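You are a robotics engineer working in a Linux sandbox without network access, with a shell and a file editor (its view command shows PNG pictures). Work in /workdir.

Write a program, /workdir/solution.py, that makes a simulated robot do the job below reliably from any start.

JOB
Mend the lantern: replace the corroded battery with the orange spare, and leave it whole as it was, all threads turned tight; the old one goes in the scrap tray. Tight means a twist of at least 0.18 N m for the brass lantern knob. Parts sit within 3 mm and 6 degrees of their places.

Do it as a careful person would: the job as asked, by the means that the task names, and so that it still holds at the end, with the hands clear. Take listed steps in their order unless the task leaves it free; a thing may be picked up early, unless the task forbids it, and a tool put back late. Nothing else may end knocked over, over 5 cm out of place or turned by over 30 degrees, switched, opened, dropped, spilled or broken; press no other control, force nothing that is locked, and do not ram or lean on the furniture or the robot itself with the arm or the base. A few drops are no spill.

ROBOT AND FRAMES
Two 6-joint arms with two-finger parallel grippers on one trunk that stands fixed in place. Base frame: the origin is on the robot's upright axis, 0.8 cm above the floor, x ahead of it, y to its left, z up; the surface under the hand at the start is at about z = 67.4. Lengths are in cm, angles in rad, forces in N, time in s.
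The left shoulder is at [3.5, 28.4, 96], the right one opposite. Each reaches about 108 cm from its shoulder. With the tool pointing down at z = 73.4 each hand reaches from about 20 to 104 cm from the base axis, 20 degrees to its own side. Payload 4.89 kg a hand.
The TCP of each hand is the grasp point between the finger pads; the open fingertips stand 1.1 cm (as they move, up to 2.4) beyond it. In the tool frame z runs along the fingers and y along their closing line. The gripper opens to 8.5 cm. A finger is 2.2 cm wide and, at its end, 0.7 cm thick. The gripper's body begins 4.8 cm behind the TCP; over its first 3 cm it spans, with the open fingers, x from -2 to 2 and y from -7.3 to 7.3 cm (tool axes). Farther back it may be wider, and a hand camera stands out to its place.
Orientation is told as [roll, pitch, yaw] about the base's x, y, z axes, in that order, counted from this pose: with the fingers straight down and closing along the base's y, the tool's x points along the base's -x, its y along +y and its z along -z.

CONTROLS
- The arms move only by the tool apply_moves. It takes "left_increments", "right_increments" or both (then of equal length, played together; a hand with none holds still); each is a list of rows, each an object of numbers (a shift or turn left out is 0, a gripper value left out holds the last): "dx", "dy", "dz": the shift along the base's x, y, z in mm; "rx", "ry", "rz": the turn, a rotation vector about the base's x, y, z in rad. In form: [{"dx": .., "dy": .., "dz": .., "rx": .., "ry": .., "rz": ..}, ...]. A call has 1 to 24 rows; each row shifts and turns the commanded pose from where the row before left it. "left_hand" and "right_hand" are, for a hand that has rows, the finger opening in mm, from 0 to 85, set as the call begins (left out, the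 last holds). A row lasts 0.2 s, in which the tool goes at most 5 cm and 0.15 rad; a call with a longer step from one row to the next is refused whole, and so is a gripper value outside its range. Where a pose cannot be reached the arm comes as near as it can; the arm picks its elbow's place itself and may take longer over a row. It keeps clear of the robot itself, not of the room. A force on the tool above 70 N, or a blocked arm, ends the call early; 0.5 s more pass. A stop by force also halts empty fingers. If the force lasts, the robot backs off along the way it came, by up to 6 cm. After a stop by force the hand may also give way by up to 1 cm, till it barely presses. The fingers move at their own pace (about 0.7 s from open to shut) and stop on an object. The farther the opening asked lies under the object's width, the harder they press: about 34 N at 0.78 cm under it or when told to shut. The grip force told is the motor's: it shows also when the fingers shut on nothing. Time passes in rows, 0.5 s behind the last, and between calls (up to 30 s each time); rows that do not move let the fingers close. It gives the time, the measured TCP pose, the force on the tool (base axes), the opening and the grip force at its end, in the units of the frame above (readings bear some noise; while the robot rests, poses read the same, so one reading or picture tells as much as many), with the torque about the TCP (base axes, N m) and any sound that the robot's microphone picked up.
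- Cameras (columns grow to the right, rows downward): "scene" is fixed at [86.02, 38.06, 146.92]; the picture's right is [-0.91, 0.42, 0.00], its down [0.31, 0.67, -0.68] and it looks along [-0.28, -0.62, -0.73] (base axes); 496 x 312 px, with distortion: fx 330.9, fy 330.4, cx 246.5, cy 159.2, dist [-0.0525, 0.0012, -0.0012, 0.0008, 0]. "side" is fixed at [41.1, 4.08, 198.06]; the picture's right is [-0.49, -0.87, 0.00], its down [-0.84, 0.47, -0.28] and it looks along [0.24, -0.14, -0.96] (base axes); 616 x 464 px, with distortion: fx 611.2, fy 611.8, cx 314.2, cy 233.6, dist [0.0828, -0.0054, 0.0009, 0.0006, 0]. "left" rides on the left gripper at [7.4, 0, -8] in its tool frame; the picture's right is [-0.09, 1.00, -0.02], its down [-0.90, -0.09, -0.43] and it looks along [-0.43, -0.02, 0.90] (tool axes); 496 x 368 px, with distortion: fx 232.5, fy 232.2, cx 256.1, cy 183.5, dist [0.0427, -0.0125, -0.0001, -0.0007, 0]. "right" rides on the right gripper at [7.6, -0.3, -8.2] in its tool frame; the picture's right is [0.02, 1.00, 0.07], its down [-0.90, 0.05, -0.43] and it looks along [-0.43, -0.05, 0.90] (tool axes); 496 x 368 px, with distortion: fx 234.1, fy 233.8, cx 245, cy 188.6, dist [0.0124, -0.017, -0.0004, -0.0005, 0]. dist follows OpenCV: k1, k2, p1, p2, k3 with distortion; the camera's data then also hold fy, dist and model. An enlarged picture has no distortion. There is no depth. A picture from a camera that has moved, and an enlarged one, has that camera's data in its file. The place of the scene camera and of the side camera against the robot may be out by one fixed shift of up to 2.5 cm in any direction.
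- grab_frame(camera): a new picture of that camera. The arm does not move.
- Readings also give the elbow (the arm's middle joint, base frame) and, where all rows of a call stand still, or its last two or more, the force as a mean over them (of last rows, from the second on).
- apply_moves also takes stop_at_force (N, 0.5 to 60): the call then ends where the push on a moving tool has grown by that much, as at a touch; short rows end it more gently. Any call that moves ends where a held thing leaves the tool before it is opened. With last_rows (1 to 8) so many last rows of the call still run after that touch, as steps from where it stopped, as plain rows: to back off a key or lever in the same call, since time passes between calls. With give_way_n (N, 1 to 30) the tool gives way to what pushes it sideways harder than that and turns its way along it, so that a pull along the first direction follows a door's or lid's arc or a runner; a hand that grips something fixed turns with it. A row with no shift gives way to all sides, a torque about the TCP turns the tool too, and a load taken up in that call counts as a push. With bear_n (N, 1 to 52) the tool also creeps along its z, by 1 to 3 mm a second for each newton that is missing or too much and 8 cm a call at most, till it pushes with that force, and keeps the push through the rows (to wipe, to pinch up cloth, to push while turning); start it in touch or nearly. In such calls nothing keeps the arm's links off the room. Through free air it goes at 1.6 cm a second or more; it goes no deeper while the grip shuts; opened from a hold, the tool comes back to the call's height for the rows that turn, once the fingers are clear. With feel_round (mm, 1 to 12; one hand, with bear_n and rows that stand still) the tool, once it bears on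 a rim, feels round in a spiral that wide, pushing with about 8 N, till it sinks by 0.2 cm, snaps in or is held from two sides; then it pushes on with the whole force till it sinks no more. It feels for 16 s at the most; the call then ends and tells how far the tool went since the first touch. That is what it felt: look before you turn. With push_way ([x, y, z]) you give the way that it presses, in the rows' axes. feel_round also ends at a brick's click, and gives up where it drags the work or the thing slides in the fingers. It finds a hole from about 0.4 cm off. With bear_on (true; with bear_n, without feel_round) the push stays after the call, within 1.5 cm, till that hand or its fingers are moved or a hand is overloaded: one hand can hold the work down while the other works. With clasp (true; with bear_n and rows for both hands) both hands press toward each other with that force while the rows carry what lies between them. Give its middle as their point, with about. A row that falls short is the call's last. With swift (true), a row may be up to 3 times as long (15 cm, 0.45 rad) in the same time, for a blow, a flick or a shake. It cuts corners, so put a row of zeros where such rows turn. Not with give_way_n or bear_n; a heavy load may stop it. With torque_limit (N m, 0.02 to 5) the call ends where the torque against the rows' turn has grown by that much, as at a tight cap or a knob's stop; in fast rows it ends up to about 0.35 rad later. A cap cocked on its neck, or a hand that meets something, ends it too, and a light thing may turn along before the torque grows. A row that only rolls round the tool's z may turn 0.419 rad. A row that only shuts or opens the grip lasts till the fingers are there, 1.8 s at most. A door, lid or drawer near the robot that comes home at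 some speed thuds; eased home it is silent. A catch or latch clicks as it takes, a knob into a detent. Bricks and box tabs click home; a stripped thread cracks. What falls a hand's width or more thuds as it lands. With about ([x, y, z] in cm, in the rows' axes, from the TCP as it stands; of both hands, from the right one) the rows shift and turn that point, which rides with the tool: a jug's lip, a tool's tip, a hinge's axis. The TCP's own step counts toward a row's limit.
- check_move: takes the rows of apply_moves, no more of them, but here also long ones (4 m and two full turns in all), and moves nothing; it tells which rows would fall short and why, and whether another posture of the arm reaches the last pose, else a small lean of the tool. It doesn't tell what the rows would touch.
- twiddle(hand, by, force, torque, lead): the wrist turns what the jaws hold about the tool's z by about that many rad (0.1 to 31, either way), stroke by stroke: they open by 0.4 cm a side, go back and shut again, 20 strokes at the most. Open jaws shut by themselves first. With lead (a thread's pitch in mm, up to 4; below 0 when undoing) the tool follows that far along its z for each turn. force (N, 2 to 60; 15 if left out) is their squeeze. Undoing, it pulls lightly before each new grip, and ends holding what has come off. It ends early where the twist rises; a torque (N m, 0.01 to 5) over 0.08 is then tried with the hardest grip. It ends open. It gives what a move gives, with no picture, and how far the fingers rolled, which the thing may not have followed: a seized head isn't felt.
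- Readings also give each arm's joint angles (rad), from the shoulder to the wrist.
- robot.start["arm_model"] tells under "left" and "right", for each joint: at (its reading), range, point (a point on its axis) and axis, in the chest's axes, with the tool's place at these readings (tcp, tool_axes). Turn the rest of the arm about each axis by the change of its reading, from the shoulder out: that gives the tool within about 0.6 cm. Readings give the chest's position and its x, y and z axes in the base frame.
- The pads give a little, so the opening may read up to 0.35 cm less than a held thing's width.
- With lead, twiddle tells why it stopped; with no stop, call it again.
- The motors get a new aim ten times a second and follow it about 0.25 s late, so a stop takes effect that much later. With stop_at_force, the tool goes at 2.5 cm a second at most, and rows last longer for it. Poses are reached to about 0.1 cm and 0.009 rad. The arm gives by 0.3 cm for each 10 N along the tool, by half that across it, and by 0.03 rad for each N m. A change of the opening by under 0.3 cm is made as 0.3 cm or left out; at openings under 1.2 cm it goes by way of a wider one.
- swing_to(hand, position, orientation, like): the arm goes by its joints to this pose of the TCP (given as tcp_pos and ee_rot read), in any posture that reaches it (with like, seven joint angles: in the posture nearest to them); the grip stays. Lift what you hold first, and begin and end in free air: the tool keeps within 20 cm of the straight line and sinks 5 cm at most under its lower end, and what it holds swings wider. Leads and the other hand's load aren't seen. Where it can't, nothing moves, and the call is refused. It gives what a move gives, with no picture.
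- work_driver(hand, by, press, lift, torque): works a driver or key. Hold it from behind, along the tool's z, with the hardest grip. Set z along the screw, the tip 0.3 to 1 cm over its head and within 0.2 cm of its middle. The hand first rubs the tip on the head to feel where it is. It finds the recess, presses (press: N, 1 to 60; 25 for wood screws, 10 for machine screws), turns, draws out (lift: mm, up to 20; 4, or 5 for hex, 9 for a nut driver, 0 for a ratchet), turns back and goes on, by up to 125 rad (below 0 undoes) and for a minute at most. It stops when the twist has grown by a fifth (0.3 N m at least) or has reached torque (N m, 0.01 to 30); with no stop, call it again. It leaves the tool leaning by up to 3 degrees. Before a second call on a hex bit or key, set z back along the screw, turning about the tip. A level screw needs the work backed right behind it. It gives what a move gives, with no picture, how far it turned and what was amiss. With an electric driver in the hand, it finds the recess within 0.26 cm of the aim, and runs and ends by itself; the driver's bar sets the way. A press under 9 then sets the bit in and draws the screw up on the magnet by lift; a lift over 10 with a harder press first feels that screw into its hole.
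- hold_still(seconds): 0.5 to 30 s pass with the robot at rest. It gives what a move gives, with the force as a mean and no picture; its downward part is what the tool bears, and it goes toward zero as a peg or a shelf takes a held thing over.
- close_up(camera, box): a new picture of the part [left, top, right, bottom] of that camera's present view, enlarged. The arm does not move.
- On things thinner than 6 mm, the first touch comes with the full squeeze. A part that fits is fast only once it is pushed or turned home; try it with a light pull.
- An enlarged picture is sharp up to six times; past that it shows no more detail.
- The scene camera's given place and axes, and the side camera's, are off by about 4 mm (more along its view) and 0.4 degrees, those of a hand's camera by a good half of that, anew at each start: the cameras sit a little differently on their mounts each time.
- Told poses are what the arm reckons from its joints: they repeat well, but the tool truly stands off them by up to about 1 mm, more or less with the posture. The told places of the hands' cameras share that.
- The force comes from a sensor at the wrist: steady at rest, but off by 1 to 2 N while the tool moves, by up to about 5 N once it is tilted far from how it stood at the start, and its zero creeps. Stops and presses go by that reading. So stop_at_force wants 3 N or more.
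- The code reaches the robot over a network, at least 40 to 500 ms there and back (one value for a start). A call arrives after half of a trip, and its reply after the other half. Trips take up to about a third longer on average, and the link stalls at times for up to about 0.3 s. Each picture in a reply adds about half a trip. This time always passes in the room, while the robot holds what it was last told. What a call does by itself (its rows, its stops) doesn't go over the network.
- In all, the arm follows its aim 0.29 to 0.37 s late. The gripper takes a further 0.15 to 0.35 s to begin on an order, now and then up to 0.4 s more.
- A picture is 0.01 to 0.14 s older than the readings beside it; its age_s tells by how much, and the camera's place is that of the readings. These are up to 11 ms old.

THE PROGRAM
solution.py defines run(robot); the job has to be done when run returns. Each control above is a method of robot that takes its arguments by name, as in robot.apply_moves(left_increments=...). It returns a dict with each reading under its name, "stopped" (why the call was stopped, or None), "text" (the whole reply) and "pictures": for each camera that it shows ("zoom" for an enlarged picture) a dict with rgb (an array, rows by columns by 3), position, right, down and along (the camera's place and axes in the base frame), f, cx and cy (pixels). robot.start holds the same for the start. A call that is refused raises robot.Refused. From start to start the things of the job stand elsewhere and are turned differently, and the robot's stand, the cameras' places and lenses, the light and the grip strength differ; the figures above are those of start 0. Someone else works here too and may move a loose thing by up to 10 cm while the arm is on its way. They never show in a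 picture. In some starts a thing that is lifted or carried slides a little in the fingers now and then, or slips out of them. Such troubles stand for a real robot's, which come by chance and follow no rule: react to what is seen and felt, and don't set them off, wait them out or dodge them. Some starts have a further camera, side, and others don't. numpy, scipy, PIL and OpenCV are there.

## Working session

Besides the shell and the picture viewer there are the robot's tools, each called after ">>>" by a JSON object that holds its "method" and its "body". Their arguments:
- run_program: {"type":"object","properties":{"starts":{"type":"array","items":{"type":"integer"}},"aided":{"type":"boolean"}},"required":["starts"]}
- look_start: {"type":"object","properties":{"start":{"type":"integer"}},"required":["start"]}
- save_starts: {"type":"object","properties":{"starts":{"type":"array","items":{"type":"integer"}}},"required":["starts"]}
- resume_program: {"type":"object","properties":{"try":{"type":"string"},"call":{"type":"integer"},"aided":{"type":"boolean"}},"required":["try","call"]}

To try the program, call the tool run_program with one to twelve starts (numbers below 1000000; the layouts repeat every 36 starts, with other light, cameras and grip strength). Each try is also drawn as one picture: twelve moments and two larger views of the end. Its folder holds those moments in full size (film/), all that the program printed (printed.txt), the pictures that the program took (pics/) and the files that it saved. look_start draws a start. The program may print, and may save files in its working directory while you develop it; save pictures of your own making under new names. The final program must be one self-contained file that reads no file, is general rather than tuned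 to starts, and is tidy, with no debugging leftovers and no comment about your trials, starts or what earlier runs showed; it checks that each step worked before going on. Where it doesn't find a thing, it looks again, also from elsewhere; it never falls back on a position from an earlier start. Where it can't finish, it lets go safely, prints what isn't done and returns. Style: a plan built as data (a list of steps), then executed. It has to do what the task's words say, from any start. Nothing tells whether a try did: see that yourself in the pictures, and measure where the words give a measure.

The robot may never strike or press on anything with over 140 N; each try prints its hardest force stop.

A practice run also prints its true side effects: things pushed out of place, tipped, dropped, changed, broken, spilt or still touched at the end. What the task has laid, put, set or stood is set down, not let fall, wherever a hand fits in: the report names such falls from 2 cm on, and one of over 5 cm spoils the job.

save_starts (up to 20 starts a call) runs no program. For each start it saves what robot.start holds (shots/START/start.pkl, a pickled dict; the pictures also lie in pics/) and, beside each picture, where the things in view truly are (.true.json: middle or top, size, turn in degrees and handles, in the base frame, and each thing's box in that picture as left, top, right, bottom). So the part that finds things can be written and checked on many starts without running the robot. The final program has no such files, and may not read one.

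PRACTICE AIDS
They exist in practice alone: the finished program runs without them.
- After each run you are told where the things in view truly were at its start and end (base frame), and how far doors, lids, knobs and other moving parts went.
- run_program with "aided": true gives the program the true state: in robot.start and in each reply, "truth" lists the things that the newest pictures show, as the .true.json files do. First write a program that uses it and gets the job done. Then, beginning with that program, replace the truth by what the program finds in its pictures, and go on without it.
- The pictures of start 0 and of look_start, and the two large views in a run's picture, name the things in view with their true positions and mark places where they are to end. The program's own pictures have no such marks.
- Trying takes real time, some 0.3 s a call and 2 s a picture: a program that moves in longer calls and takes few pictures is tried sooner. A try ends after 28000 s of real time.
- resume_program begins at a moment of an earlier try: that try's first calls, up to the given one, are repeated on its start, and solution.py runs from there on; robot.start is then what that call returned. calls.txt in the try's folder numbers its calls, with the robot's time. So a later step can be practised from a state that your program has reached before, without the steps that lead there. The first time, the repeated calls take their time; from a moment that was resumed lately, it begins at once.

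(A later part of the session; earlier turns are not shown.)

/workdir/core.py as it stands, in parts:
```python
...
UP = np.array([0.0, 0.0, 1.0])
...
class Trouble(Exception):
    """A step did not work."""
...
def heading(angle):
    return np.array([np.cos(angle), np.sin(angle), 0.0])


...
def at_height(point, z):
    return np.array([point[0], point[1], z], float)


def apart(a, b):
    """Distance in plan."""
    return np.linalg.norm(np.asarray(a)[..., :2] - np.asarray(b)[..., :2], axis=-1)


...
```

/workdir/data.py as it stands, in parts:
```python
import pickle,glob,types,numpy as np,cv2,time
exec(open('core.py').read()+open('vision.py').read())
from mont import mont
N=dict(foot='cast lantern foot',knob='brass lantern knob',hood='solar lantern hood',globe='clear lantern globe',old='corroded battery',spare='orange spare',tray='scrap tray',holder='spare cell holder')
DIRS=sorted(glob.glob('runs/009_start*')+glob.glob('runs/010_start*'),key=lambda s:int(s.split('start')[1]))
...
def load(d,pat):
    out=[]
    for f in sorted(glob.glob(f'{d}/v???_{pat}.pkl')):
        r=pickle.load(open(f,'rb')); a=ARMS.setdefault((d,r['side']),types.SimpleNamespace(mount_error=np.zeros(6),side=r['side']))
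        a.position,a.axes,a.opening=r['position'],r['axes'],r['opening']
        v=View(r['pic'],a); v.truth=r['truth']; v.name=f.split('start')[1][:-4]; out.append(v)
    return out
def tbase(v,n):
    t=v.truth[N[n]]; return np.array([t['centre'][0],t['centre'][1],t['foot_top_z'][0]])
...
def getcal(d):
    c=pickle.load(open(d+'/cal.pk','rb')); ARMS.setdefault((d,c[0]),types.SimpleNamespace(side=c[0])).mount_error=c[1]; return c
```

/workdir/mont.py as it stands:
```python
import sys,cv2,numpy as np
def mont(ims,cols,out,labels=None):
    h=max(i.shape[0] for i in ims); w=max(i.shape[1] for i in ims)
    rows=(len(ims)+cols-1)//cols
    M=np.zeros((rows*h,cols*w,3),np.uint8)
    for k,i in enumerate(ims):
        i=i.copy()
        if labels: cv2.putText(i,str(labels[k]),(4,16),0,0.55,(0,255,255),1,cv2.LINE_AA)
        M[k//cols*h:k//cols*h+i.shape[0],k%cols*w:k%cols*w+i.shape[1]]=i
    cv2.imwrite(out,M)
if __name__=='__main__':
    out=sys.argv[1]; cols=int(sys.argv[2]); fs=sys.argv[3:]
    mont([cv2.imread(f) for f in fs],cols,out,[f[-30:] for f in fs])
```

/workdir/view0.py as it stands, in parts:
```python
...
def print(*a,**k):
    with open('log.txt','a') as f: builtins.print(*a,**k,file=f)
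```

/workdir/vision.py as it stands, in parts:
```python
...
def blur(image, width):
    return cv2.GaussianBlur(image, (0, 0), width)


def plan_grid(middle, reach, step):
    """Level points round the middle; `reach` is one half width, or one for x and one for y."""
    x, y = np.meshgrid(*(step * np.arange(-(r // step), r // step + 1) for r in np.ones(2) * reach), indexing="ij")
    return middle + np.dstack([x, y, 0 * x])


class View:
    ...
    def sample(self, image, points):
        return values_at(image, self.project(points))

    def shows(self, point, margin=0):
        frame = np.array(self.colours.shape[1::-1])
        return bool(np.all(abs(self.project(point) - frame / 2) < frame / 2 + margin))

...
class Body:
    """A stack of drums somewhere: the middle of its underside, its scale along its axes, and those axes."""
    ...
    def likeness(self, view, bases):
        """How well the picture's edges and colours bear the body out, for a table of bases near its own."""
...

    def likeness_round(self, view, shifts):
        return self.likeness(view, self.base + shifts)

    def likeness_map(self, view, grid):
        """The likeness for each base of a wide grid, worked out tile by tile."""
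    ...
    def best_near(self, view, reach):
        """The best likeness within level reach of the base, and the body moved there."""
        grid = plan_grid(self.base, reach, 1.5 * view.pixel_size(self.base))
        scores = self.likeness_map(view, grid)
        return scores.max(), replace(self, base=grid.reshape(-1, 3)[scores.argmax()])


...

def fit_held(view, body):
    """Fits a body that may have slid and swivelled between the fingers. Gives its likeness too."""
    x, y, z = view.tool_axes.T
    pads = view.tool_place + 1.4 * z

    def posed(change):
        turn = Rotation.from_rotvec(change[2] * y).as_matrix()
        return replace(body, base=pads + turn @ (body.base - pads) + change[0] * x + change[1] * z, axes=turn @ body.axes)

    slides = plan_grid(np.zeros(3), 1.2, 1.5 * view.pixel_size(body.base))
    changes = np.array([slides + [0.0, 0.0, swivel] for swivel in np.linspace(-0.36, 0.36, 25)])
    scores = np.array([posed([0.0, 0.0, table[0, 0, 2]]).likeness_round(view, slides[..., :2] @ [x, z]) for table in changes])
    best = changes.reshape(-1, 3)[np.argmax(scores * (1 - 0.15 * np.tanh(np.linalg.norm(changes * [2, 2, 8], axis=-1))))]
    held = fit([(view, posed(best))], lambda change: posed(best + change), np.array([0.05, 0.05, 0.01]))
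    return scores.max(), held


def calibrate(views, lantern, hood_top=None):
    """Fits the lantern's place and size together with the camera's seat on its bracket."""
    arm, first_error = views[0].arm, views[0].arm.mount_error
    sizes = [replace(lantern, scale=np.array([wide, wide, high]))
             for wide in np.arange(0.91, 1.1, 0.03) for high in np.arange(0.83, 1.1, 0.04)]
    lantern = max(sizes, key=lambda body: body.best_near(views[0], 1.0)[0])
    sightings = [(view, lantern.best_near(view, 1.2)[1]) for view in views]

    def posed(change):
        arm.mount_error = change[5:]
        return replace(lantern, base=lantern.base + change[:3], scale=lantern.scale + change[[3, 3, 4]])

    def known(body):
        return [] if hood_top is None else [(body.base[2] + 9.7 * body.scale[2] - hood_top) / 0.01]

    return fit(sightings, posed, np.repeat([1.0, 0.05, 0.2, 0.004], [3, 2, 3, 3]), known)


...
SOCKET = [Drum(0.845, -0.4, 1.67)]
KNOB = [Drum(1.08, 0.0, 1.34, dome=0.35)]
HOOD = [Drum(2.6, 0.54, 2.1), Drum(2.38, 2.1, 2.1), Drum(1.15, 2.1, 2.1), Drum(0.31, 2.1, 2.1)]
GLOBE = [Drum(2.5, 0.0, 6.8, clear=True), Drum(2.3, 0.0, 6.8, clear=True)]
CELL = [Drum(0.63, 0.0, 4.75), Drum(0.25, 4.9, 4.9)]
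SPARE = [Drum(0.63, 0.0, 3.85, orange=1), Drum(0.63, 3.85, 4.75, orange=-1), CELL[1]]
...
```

```bash
cd /workdir && python3 - <<'E'
s=open('vision.py').read()
a=s.index('def fit_held'); b=s.index('def calibrate(')
s=s[:a]+s[b:]
s=s.replace('''    def likeness_round(self, view, shifts):
        return self.likeness(view, self.base + shifts)

''','')
s+='''

def likely_places(bodies, views, grid, allowed, count):
    """The best few (likeness, body) over a grid of table points; each body's base is counted from such a point."""
    maps = []
    for body in bodies:
        each = [ndimage.maximum_filter(body.likeness_map(view, grid + body.base), 5) for view in views]
        maps.append(np.sort(each, axis=0)[-2:].mean(axis=0))
    which, scores = np.argmax(maps, axis=0), blur(np.max(maps, axis=0), 0.7) * allowed
    for _ in range(count):
        best = np.unravel_index(scores.argmax(), scores.shape)
        body = bodies[which[best]]
        yield scores[best], replace(body, base=grid[best] + body.base)
        scores[apart(grid, grid[best]) < 3.0] = 0.0


# ---------------------------------------------------------------- the table and the tray

def disc(radius):
    return cv2.getStructuringElement(cv2.MORPH_ELLIPSE, (2 * int(radius) + 1,) * 2)


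def mean_of_seen(layers):
    """The mean of stacked maps, leaving out the NaN of what a view doesn't show."""
    return np.nansum(layers, axis=0) / np.isfinite(layers).sum(axis=0).clip(1)


class Table:
    """The table top, found where the wood grain of neighbouring views coincides."""
    STEP = 0.25

    def __init__(self, views, middle, reach):
        grains = []
        for view in views:
            grain = np.gradient(blur(view.tones.mean(axis=2), 1.8), axis=1)
            grain -= blur(grain, 6)
            grains.append(grain / np.sqrt(blur(grain ** 2, 6) + 1e-9))

        def agreement(z, step):
            grid = plan_grid(at_height(middle, z), reach, step)
            seen = [view.sample(grain, grid) for view, grain in zip(views, grains)]
            return mean_of_seen([seen[i] * seen[i + 1] for i in range(len(views) - 1) if views[i].arm is views[i + 1].arm])

        self.z = max(middle[2] + np.arange(-12, 12, 0.1), key=lambda z: agreement(z, 0.7).sum())
        self.grid = plan_grid(at_height(middle, self.z), reach, self.STEP)
        wood = (blur(agreement(self.z, self.STEP), 1 / self.STEP) > 0.3).astype(np.uint8)
        wood = cv2.morphologyEx(wood, cv2.MORPH_OPEN, disc(3 / self.STEP))
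        if not wood.any():
            raise Trouble("the table is not in sight")
        top = cv2.fillConvexPoly(0 * wood, cv2.convexHull(cv2.findNonZero(wood)), 1)
        contrast = mean_of_seen([np.linalg.norm(np.gradient(view.sample(blur(view.tones, 2), self.grid), axis=(0, 1)),
                                                axis=(0, 3)) for view in views])
        self.inset = self.STEP * ndimage.distance_transform_edt(top)
        self.room = self.STEP * ndimage.distance_transform_edt(contrast < 0.2)

    def read(self, chart, points):
        """The value of one of the table's charts at these points."""
        cells = np.moveaxis((points - self.grid[0, 0])[..., :2] / self.STEP, -1, 0)
        return ndimage.map_coordinates(chart, cells, order=0)

    def find_tray(self, views):
        """The middle of the red tray and the area of what lies in it, or None."""
        red = mean_of_seen([view.sample(blur(view.tones[..., 0] - view.tones[..., 1], 1.5), self.grid + 1.5 * UP)
                            for view in views]) * (self.inset > 0)
        if not red.any():
            return None
        red = (red - np.median(red[red != 0])).astype(np.float32)
        whole = cv2.morphologyEx(red, cv2.MORPH_CLOSE, disc(1.2 / self.STEP))
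        whole = cv2.morphologyEx(whole, cv2.MORPH_OPEN, disc(3.2 / self.STEP))
        patches = ndimage.label(whole > 0.55 * whole.max())[0]
        tray = patches == patches.flat[whole.argmax()]
        self.dbg=(whole.max(),tray.sum()*self.STEP**2,whole[~ndimage.binary_dilation(tray,iterations=12)].max(),red)
        if whole.max() < 0.1 or not 75 < tray.sum() * self.STEP ** 2 < 140:
            return None
        inner = ndimage.binary_erosion(tray, disc(1 / self.STEP))
        return self.grid[tray].mean(axis=0), np.sum(inner & (red < whole - 0.3)) * self.STEP ** 2
'''
open('vision.py','w').write(s)
E
cat > t1.py <<'E'
from data import *
ims=[]
for d in DIRS:
    V=load(d,'survey'); z0=tbase(V[-1],'foot')[2]; t=time.time()
    T=Table(V,np.array([82,5,68.]),[30,62]); r=T.find_tray(V); red=T.dbg[3]
    print(d[-2:],'%.2f'%(T.z-z0),'%.1fs'%(time.time()-t),r and ((r[0]-tbase(V[-1],'tray'))[:2].round(1),r[1]),np.round(T.dbg[:3],2),end=' ')
    for v in load(d,'tray_done'): r=T.find_tray([v]); print(r and ((r[0]-tbase(v,'tray'))[:2].round(1),r[1]),np.round(T.dbg[:3],2),end='')
    print()
    o=np.nan_to_num(np.nanmedian([v.sample(v.picture['rgb'][:,:,::-1].astype(np.float32),T.grid) for v in V],0)); o=np.clip(o*1.5,0,255).astype(np.uint8)
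    o[T.room==0]=(255,0,255); o[(T.inset>0)&(T.inset<.4)]=(0,255,0); o[(T.inset>5)&(T.room>4.5)]//=2
    ims.append(o)
mont(ims,3,'v/a.png',[d[-2:] for d in DIRS])
E
python3 -W ignore t1.py
```

```text
t1 -0.30 0.8s (array([0.3, 1. ]), np.float64(0.0)) [1.900e-01 9.675e+01 3.000e-02] None [2.400e-01 5.762e+01 1.000e-02]
t2 -0.00 0.8s (array([-0.6, -0.9]), np.float64(0.0)) [ 0.25 95.19  0.13] None [ 0.22 59.31  0.15]
t3 -0.30 0.8s (array([0.3, 0.2]), np.float64(0.0)) [4.6000e-01 1.1069e+02 5.0000e-02] None [ 0.45 53.06  0.11]Traceback (most recent call last):
  File "/workdir/t1.py", line 6, in <module>
    print(d[-2:],'%.2f'%(T.z-z0),'%.1fs'%(time.time()-t),r and ((r[0]-tbase(V[-1],'tray'))[:2].round(1),r[1]),np.round(T.dbg[:3],2),end=' ')
                                                                      ~~~~~^^^^^^^^^^^^^^
  File "/workdir/data.py", line 15, in tbase
    t=v.truth[N[n]]; return np.array([t['centre'][0],t['centre'][1],t['foot_top_z'][0]])
      ~~~~~~~^^^^^^
KeyError: 'scrap tray'
```

View /workdir/v/a.png

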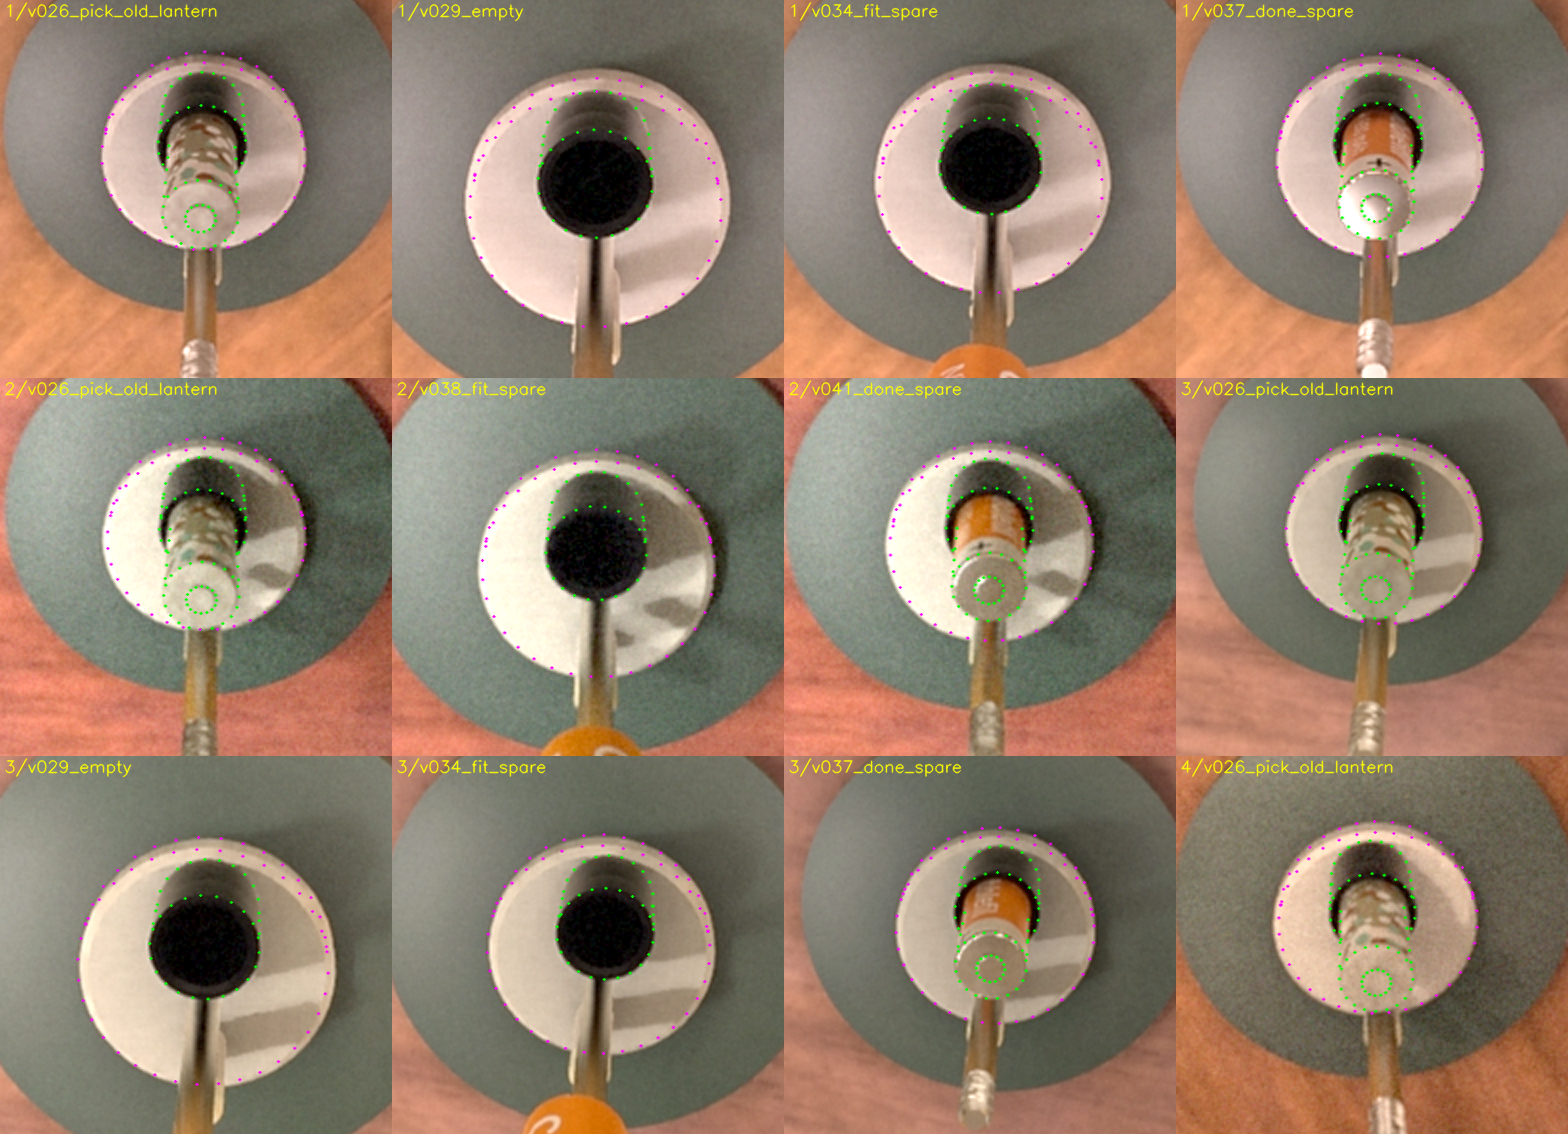

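```bash
cd /workdir && cat > t1.py <<'E'
from data import *
ims=[];ims2=[]
for d in DIRS:
    V=load(d,'survey'); z0=tbase(V[-1],'foot')[2]; t=time.time(); tr=np.array(V[-1].truth['scrap']['top'])
    T=Table(V,np.array([82,5,68.]),[30,62]); r=T.find_tray(V); red=T.dbg[3]
    print(d[-2:],'%.2f'%(T.z-z0),r and ((r[0]-tr)[:2].round(1),float(r[1])),np.round(T.dbg[:3],2).tolist())
    o=np.nan_to_num(np.nanmedian([v.sample(v.picture['rgb'][:,:,::-1].astype(np.float32),T.grid) for v in V],0)); o=np.clip(o*1.5,0,255).astype(np.uint8)
    o[T.room==0]=(255,0,255); o[(T.inset>0)&(T.inset<.4)]=(0,255,0); o[(T.inset>5)&(T.room>4.5)]//=2
    ims.append(o)
    if d[-2:] in('t1','t2','t4','t6','12'):
        for v in [v for v in V if v.shows(tr,-40)][::2]:
            G=plan_grid(tr+UP,14,.2); t=v.sample(blur(v.tones,1.5),G); c=np.exp(t); u,w=t[...,0]-t[...,1],t[...,1]-t[...,2]; l=(c/255)**2.2
            row=[np.nan_to_num(np.clip(c[...,::-1]*1.4,0,255)).astype(np.uint8)]
            for f in(u,u-w,u-.5*w,(c[...,0]-c[...,1])/(c[...,0]-c[...,2]+.1*c[...,0]).clip(5)):
                row.append(cv2.applyColorMap(np.clip(np.nan_to_num(f-np.nanmedian(f))*300+80,0,255).astype(np.uint8),cv2.COLORMAP_JET))
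            ims2.append(np.hstack(row))
mont(ims,3,'v/a.png',[d[-2:] for d in DIRS]);mont(ims2,2,'v/b.png',['']*len(ims2))
E
python3 -W ignore t1.py
```

```text
t1 -0.30 (array([0.3, 1. ]), 0.0) [0.19, 96.75, 0.03]
t2 -0.00 (array([-0.6, -0.9]), 0.0) [0.25, 95.19, 0.13]
t3 -0.30 (array([0.3, 0.2]), 0.0) [0.46, 110.69, 0.05]
t4 0.20 (array([-0. ,  0.2]), 0.0) [0.34, 108.75, 0.05]
t5 -0.20 (array([ 0.3, -0.1]), 0.0) [0.52, 109.69, 0.06]
t6 0.10 (array([ 0.2, -0.2]), 0.0) [0.51, 109.38, 0.04]
t7 -0.00 (array([-0.2,  0.2]), 0.0) [0.38, 111.38, 0.04]
t8 0.10 (array([-0.3,  0.4]), 0.0) [0.63, 113.5, 0.02]
t9 -0.40 (array([0.3, 0.1]), 0.0) [0.62, 113.56, 0.03]
10 0.20 (array([-0.3, -0.1]), 0.0) [0.43, 103.88, 0.03]
11 0.10 (array([0.1, 0.2]), 0.0) [0.53, 111.44, 0.05]
12 0.10 (array([0.1, 0.1]), 0.0) [0.56, 111.0, 0.03]
13 0.30 (array([-0.2, -0. ]), 0.0) [0.42, 105.25, 0.03]
14 0.30 (array([-0.3,  0. ]), 0.0) [0.77, 116.44, 0.06]
```

View /workdir/v/a.png

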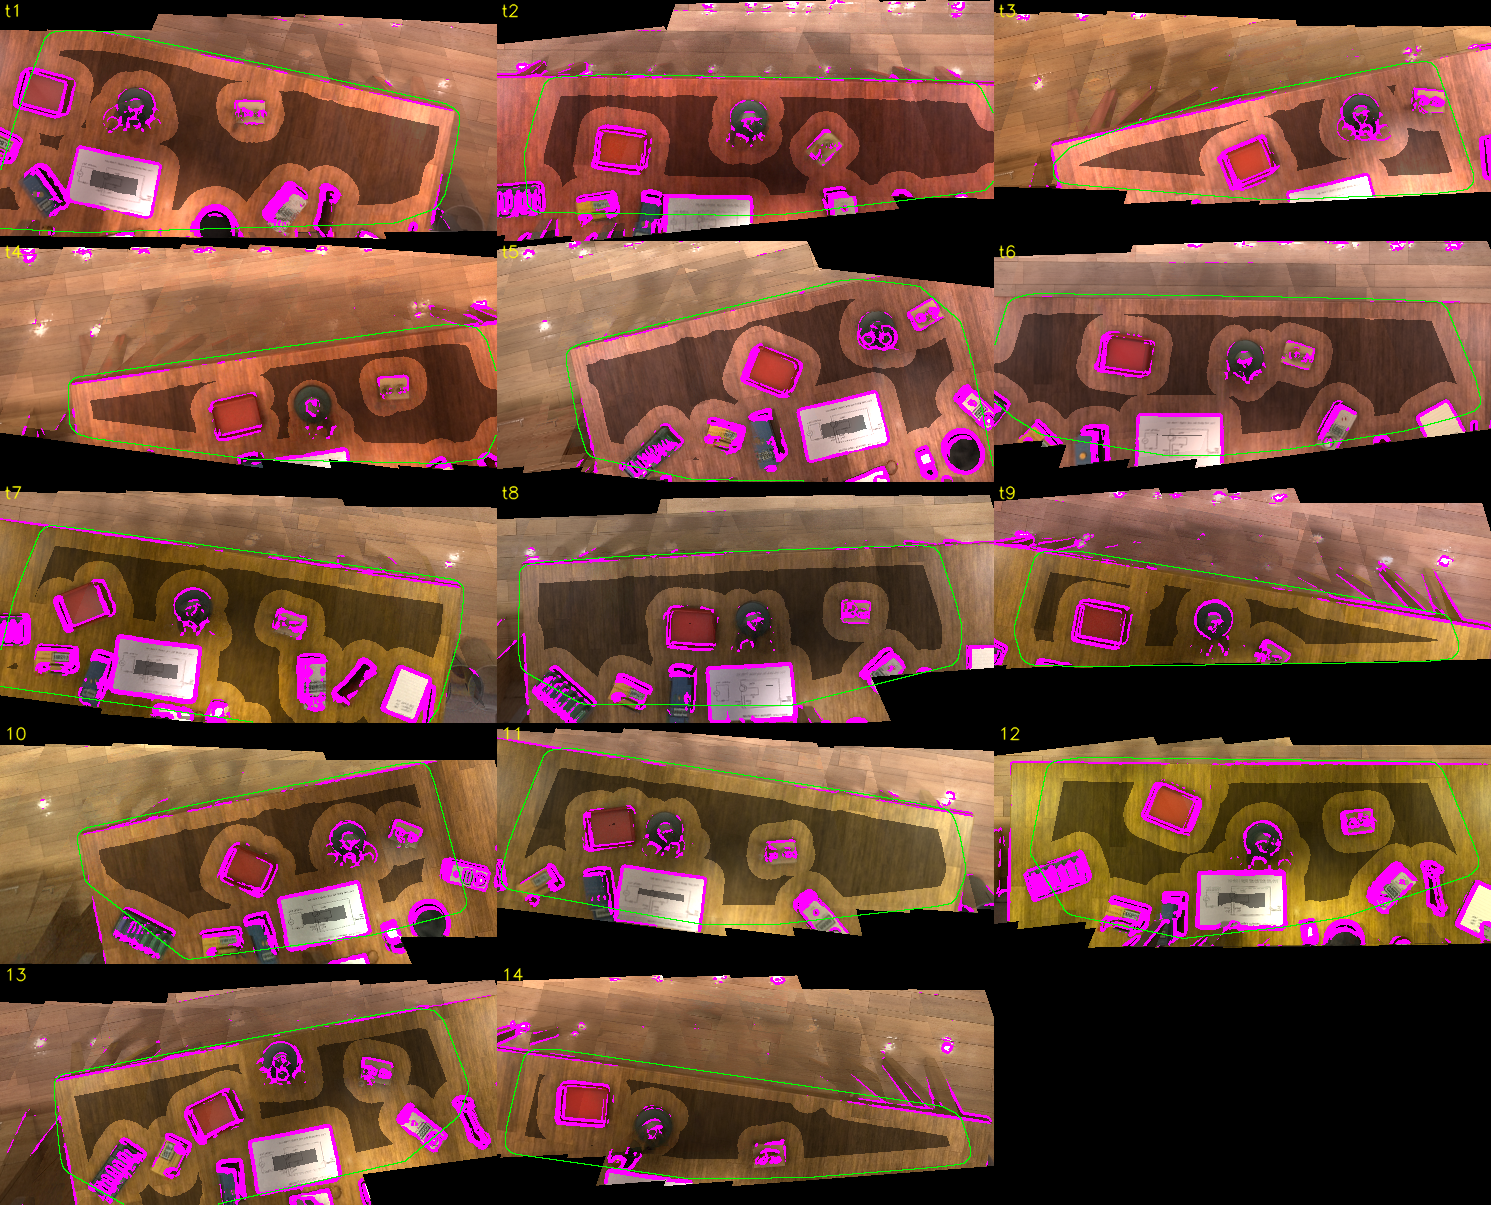

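View /workdir/v/b.png

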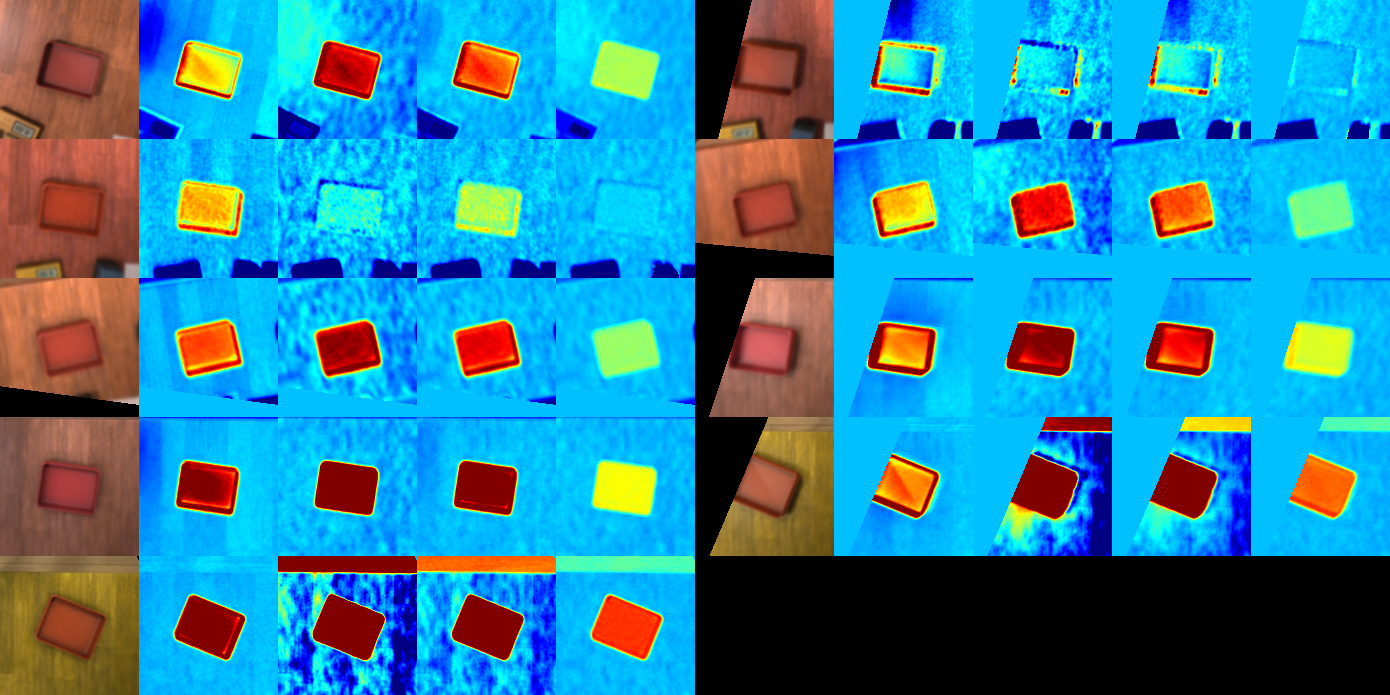

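```bash
cd /workdir && python3 - <<'E'
s=open('vision.py').read()
a=s.index('    def find_tray')
s=s[:a]+'''    def find_tray(self, views):
        """The middle of the four red walls of the tray and the area of what lies in it, or None."""
        red = mean_of_seen([view.sample(blur(view.tones[..., 0] - view.tones[..., 1], 1.5), self.grid + 1.5 * UP)
                            for view in views]).astype(np.float32)
        redder = (red - np.median(red[(red != 0) & (self.inset > 0)])).clip(0.0, 0.4)
        offsets = plan_grid(np.zeros(3), 10.0, self.STEP)
        scores = []
        for turn in np.arange(0, np.pi, 0.15):
            walls = []
            for side in range(4):
                distance, half_length = np.roll(TRAY_HALF_SIZE, side)
                beyond, along = (offsets @ heading(turn + (side + quarter) * np.pi / 2) for quarter in (0, 1))
                wall, outside = ((abs(beyond - distance - gap) < 0.6) & (abs(along) < half_length) for gap in (-0.4, 1.1))
                walls.append(cv2.filter2D(redder, -1, wall / wall.sum() - outside / outside.sum()))
            scores.append(np.sort(walls, axis=0)[:2].mean(axis=0))
        scores = np.max(scores, axis=0) * (self.inset > 0)
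        middle = self.grid.reshape(-1, 3)[scores.argmax()]
        self.dbg=(scores.max(),scores[apart(self.grid,middle)>4].max())
        dull = cv2.morphologyEx(red, cv2.MORPH_BLACKHAT, disc(1.3 / self.STEP)) > 0.2
        return (middle, np.sum(dull[apart(self.grid, middle) < 4.3]) * self.STEP ** 2) if scores.max() > 0.07 else None
'''
s=s.replace("self.room = self.STEP * ndimage.distance_transform_edt(contrast < 0.2)","self.room = self.STEP * ndimage.distance_transform_edt(~ndimage.binary_fill_holes((contrast > 0.2) & (self.inset > 2)))")
s=s.replace("def disc(radius):","TRAY_HALF_SIZE = (5.8, 4.6)\n\n\ndef disc(radius):")
open('vision.py','w').write(s)
E
cat > t1.py <<'E'
from data import *
SH=dict(knob=(KNOB,9.8),hood=(HOOD,7.6),globe=(GLOBE,1.4),spare=(SPARE+SOCKET,2.6),old=(CELL+SOCKET,2.6))
for d in DIRS:
    V=load(d,'survey'); z0=tbase(V[-1],'foot')[2]; t=time.time(); tr=np.array(V[-1].truth['scrap']['top'])
    T=Table(V,np.array([82,5,68.]),[30,66]); out=''
    for vs in [V]+[[v] for v in V if v.shows(tr,-60)][:2]+[[v] for v in load(d,'tray_done')]:
        r=T.find_tray(vs); out+=' | %s %.2f %.2f'%(r and '%.1f a%.1f'%(apart(r[0],tr),r[1]),*T.dbg)
    print(d[-2:],out); out=''
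    side,err,base,scale,off=getcal(d)
    for pat,n in(('pick_globe_lantern','globe'),('done_globe','globe'),('done_spare','globe'),('done_hood','hood'),('done_globe','hood'),('done_spare','spare'),('pick_old_lantern','spare'),('empty','old'),('done_knob','knob'),('done_hood','knob')):
        for v in load(d,pat):
            B=tbase(v,'foot')+off+SH[n][1]*scale*UP
            if n in('spare','old'): B-=1.22*scale[0]*heading(np.radians(v.truth[N['foot']]['yaw']))
            s,b=Body(SH[n][0],B,scale).best_near(v,.25); out+=' %s%s %.2f'%(n,'+' if n in pat else '-',s)
    print('    ',out)
E
python3 -W ignore t1.py
```

```text
t1  | 0.3 a0.0 0.22 0.05 | 0.2 a0.0 0.25 0.03 | 2.6 a6.2 0.08 0.07
      globe+ 0.24 globe+ 0.25 globe- 0.11 hood+ 0.49 hood- 0.07 spare+ 0.36 spare- 0.26 old- 0.22 knob+ 0.52 knob- 0.10
t2  | 0.8 a0.0 0.22 0.04 | 0.6 a0.1 0.24 0.03 | 0.4 a0.0 0.26 0.03 | None 0.06 0.06
      globe+ 0.22 globe+ 0.24 globe- 0.11 hood+ 0.46 hood- 0.11 spare+ 0.37 spare- 0.16 knob+ 0.55 knob- 0.12
t3  | 0.4 a0.0 0.33 0.03 | 0.4 a0.0 0.31 0.03 | 1.9 a6.4 0.09 0.07
      globe+ 0.27 globe+ 0.30 globe- 0.15 hood+ 0.45 hood- 0.13 spare+ 0.36 spare- 0.24 old- 0.24 knob- 0.10
t4  | 0.2 a0.0 0.29 0.03 | None 0.07 0.06
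      globe+ 0.21 globe+ 0.24 globe- 0.10 hood+ 0.44 hood- 0.09 spare+ 0.38 spare- 0.13 old- 0.23 knob+ 0.53 knob- 0.14
t5  | 0.2 a0.0 0.33 0.04 | 0.5 a0.0 0.33 0.04 | 0.3 a0.0 0.32 0.03 | 0.4 a6.4 0.11 0.07
      globe+ 0.24 globe+ 0.24 globe- 0.11 hood+ 0.51 hood- 0.12 spare+ 0.42 spare- 0.28 old- 0.27 knob+ 0.56 knob- 0.13
t6  | 0.4 a0.0 0.33 0.03 | 0.4 a0.0 0.31 0.04 | 0.4 a0.2 0.33 0.03 | 0.3 a6.3 0.14 0.04
      globe+ 0.27 globe+ 0.30 globe- 0.10 hood+ 0.51 hood- 0.12 spare+ 0.37 spare- 0.28 old- 0.22 knob+ 0.55 knob- 0.14
t7  | 0.3 a0.0 0.32 0.05 | 0.0 a0.0 0.34 0.03 | 0.0 a0.0 0.34 0.03 | 0.3 a6.5 0.15 0.05
      globe+ 0.24 spare- 0.15 old- 0.23
t8  | 0.5 a0.0 0.33 0.04 | 0.3 a0.0 0.34 0.03 | 0.7 a0.0 0.36 0.03 | 2.3 a7.6 0.10 0.09
      globe+ 0.25 globe+ 0.21 globe- 0.10 hood+ 0.46 hood- 0.11 spare+ 0.37 spare- 0.20 old- 0.22 knob+ 0.56 knob- 0.15
t9  | 0.2 a0.0 0.32 0.04 | 0.2 a0.0 0.35 0.03 | 0.2 a7.2 0.16 0.07
      globe+ 0.23 spare- 0.26 old- 0.24
10  | 0.3 a0.0 0.29 0.04 | 0.1 a0.0 0.29 0.04 | 0.5 a0.0 0.28 0.04 | 0.6 a6.2 0.08 0.05
      globe+ 0.27 globe+ 0.28 globe- 0.10 hood+ 0.52 hood- 0.05 spare+ 0.37 spare- 0.33 old- 0.21 knob+ 0.52 knob- 0.12
11  | 0.2 a0.0 0.32 0.03 | 0.2 a0.0 0.35 0.03 | 0.4 a0.0 0.36 0.03 | 1.2 a9.1 0.11 0.10
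      globe+ 0.23 globe+ 0.21 globe- 0.13 hood+ 0.42 hood- 0.07 spare+ 0.33 spare- 0.17 old- 0.24 knob+ 0.47 knob- 0.07
12  | 0.1 a0.0 0.35 0.05 | 0.1 a0.0 0.37 0.03 | 0.3 a0.0 0.37 0.03 | 0.4 a7.2 0.15 0.08
      globe+ 0.25 globe+ 0.27 globe- 0.10 hood+ 0.47 hood- 0.10 spare+ 0.36 spare- 0.24 old- 0.25 knob+ 0.58 knob- 0.09
13  | 0.3 a0.0 0.30 0.04 | 0.3 a0.0 0.30 0.03 | 0.3 a0.0 0.31 0.05 | 2.2 a7.4 0.08 0.07
      globe+ 0.23 globe+ 0.27 globe- 0.09 hood+ 0.51 hood- 0.08 spare+ 0.39 spare- 0.21 old- 0.24 knob+ 0.55 knob- 0.10
14  | 0.2 a0.0 0.29 0.03 | 0.5 a0.0 0.33 0.04 | 0.5 a0.0 0.35 0.03 | 0.2 a7.6 0.13 0.09
      globe+ 0.26 spare- 0.27 old- 0.23
```

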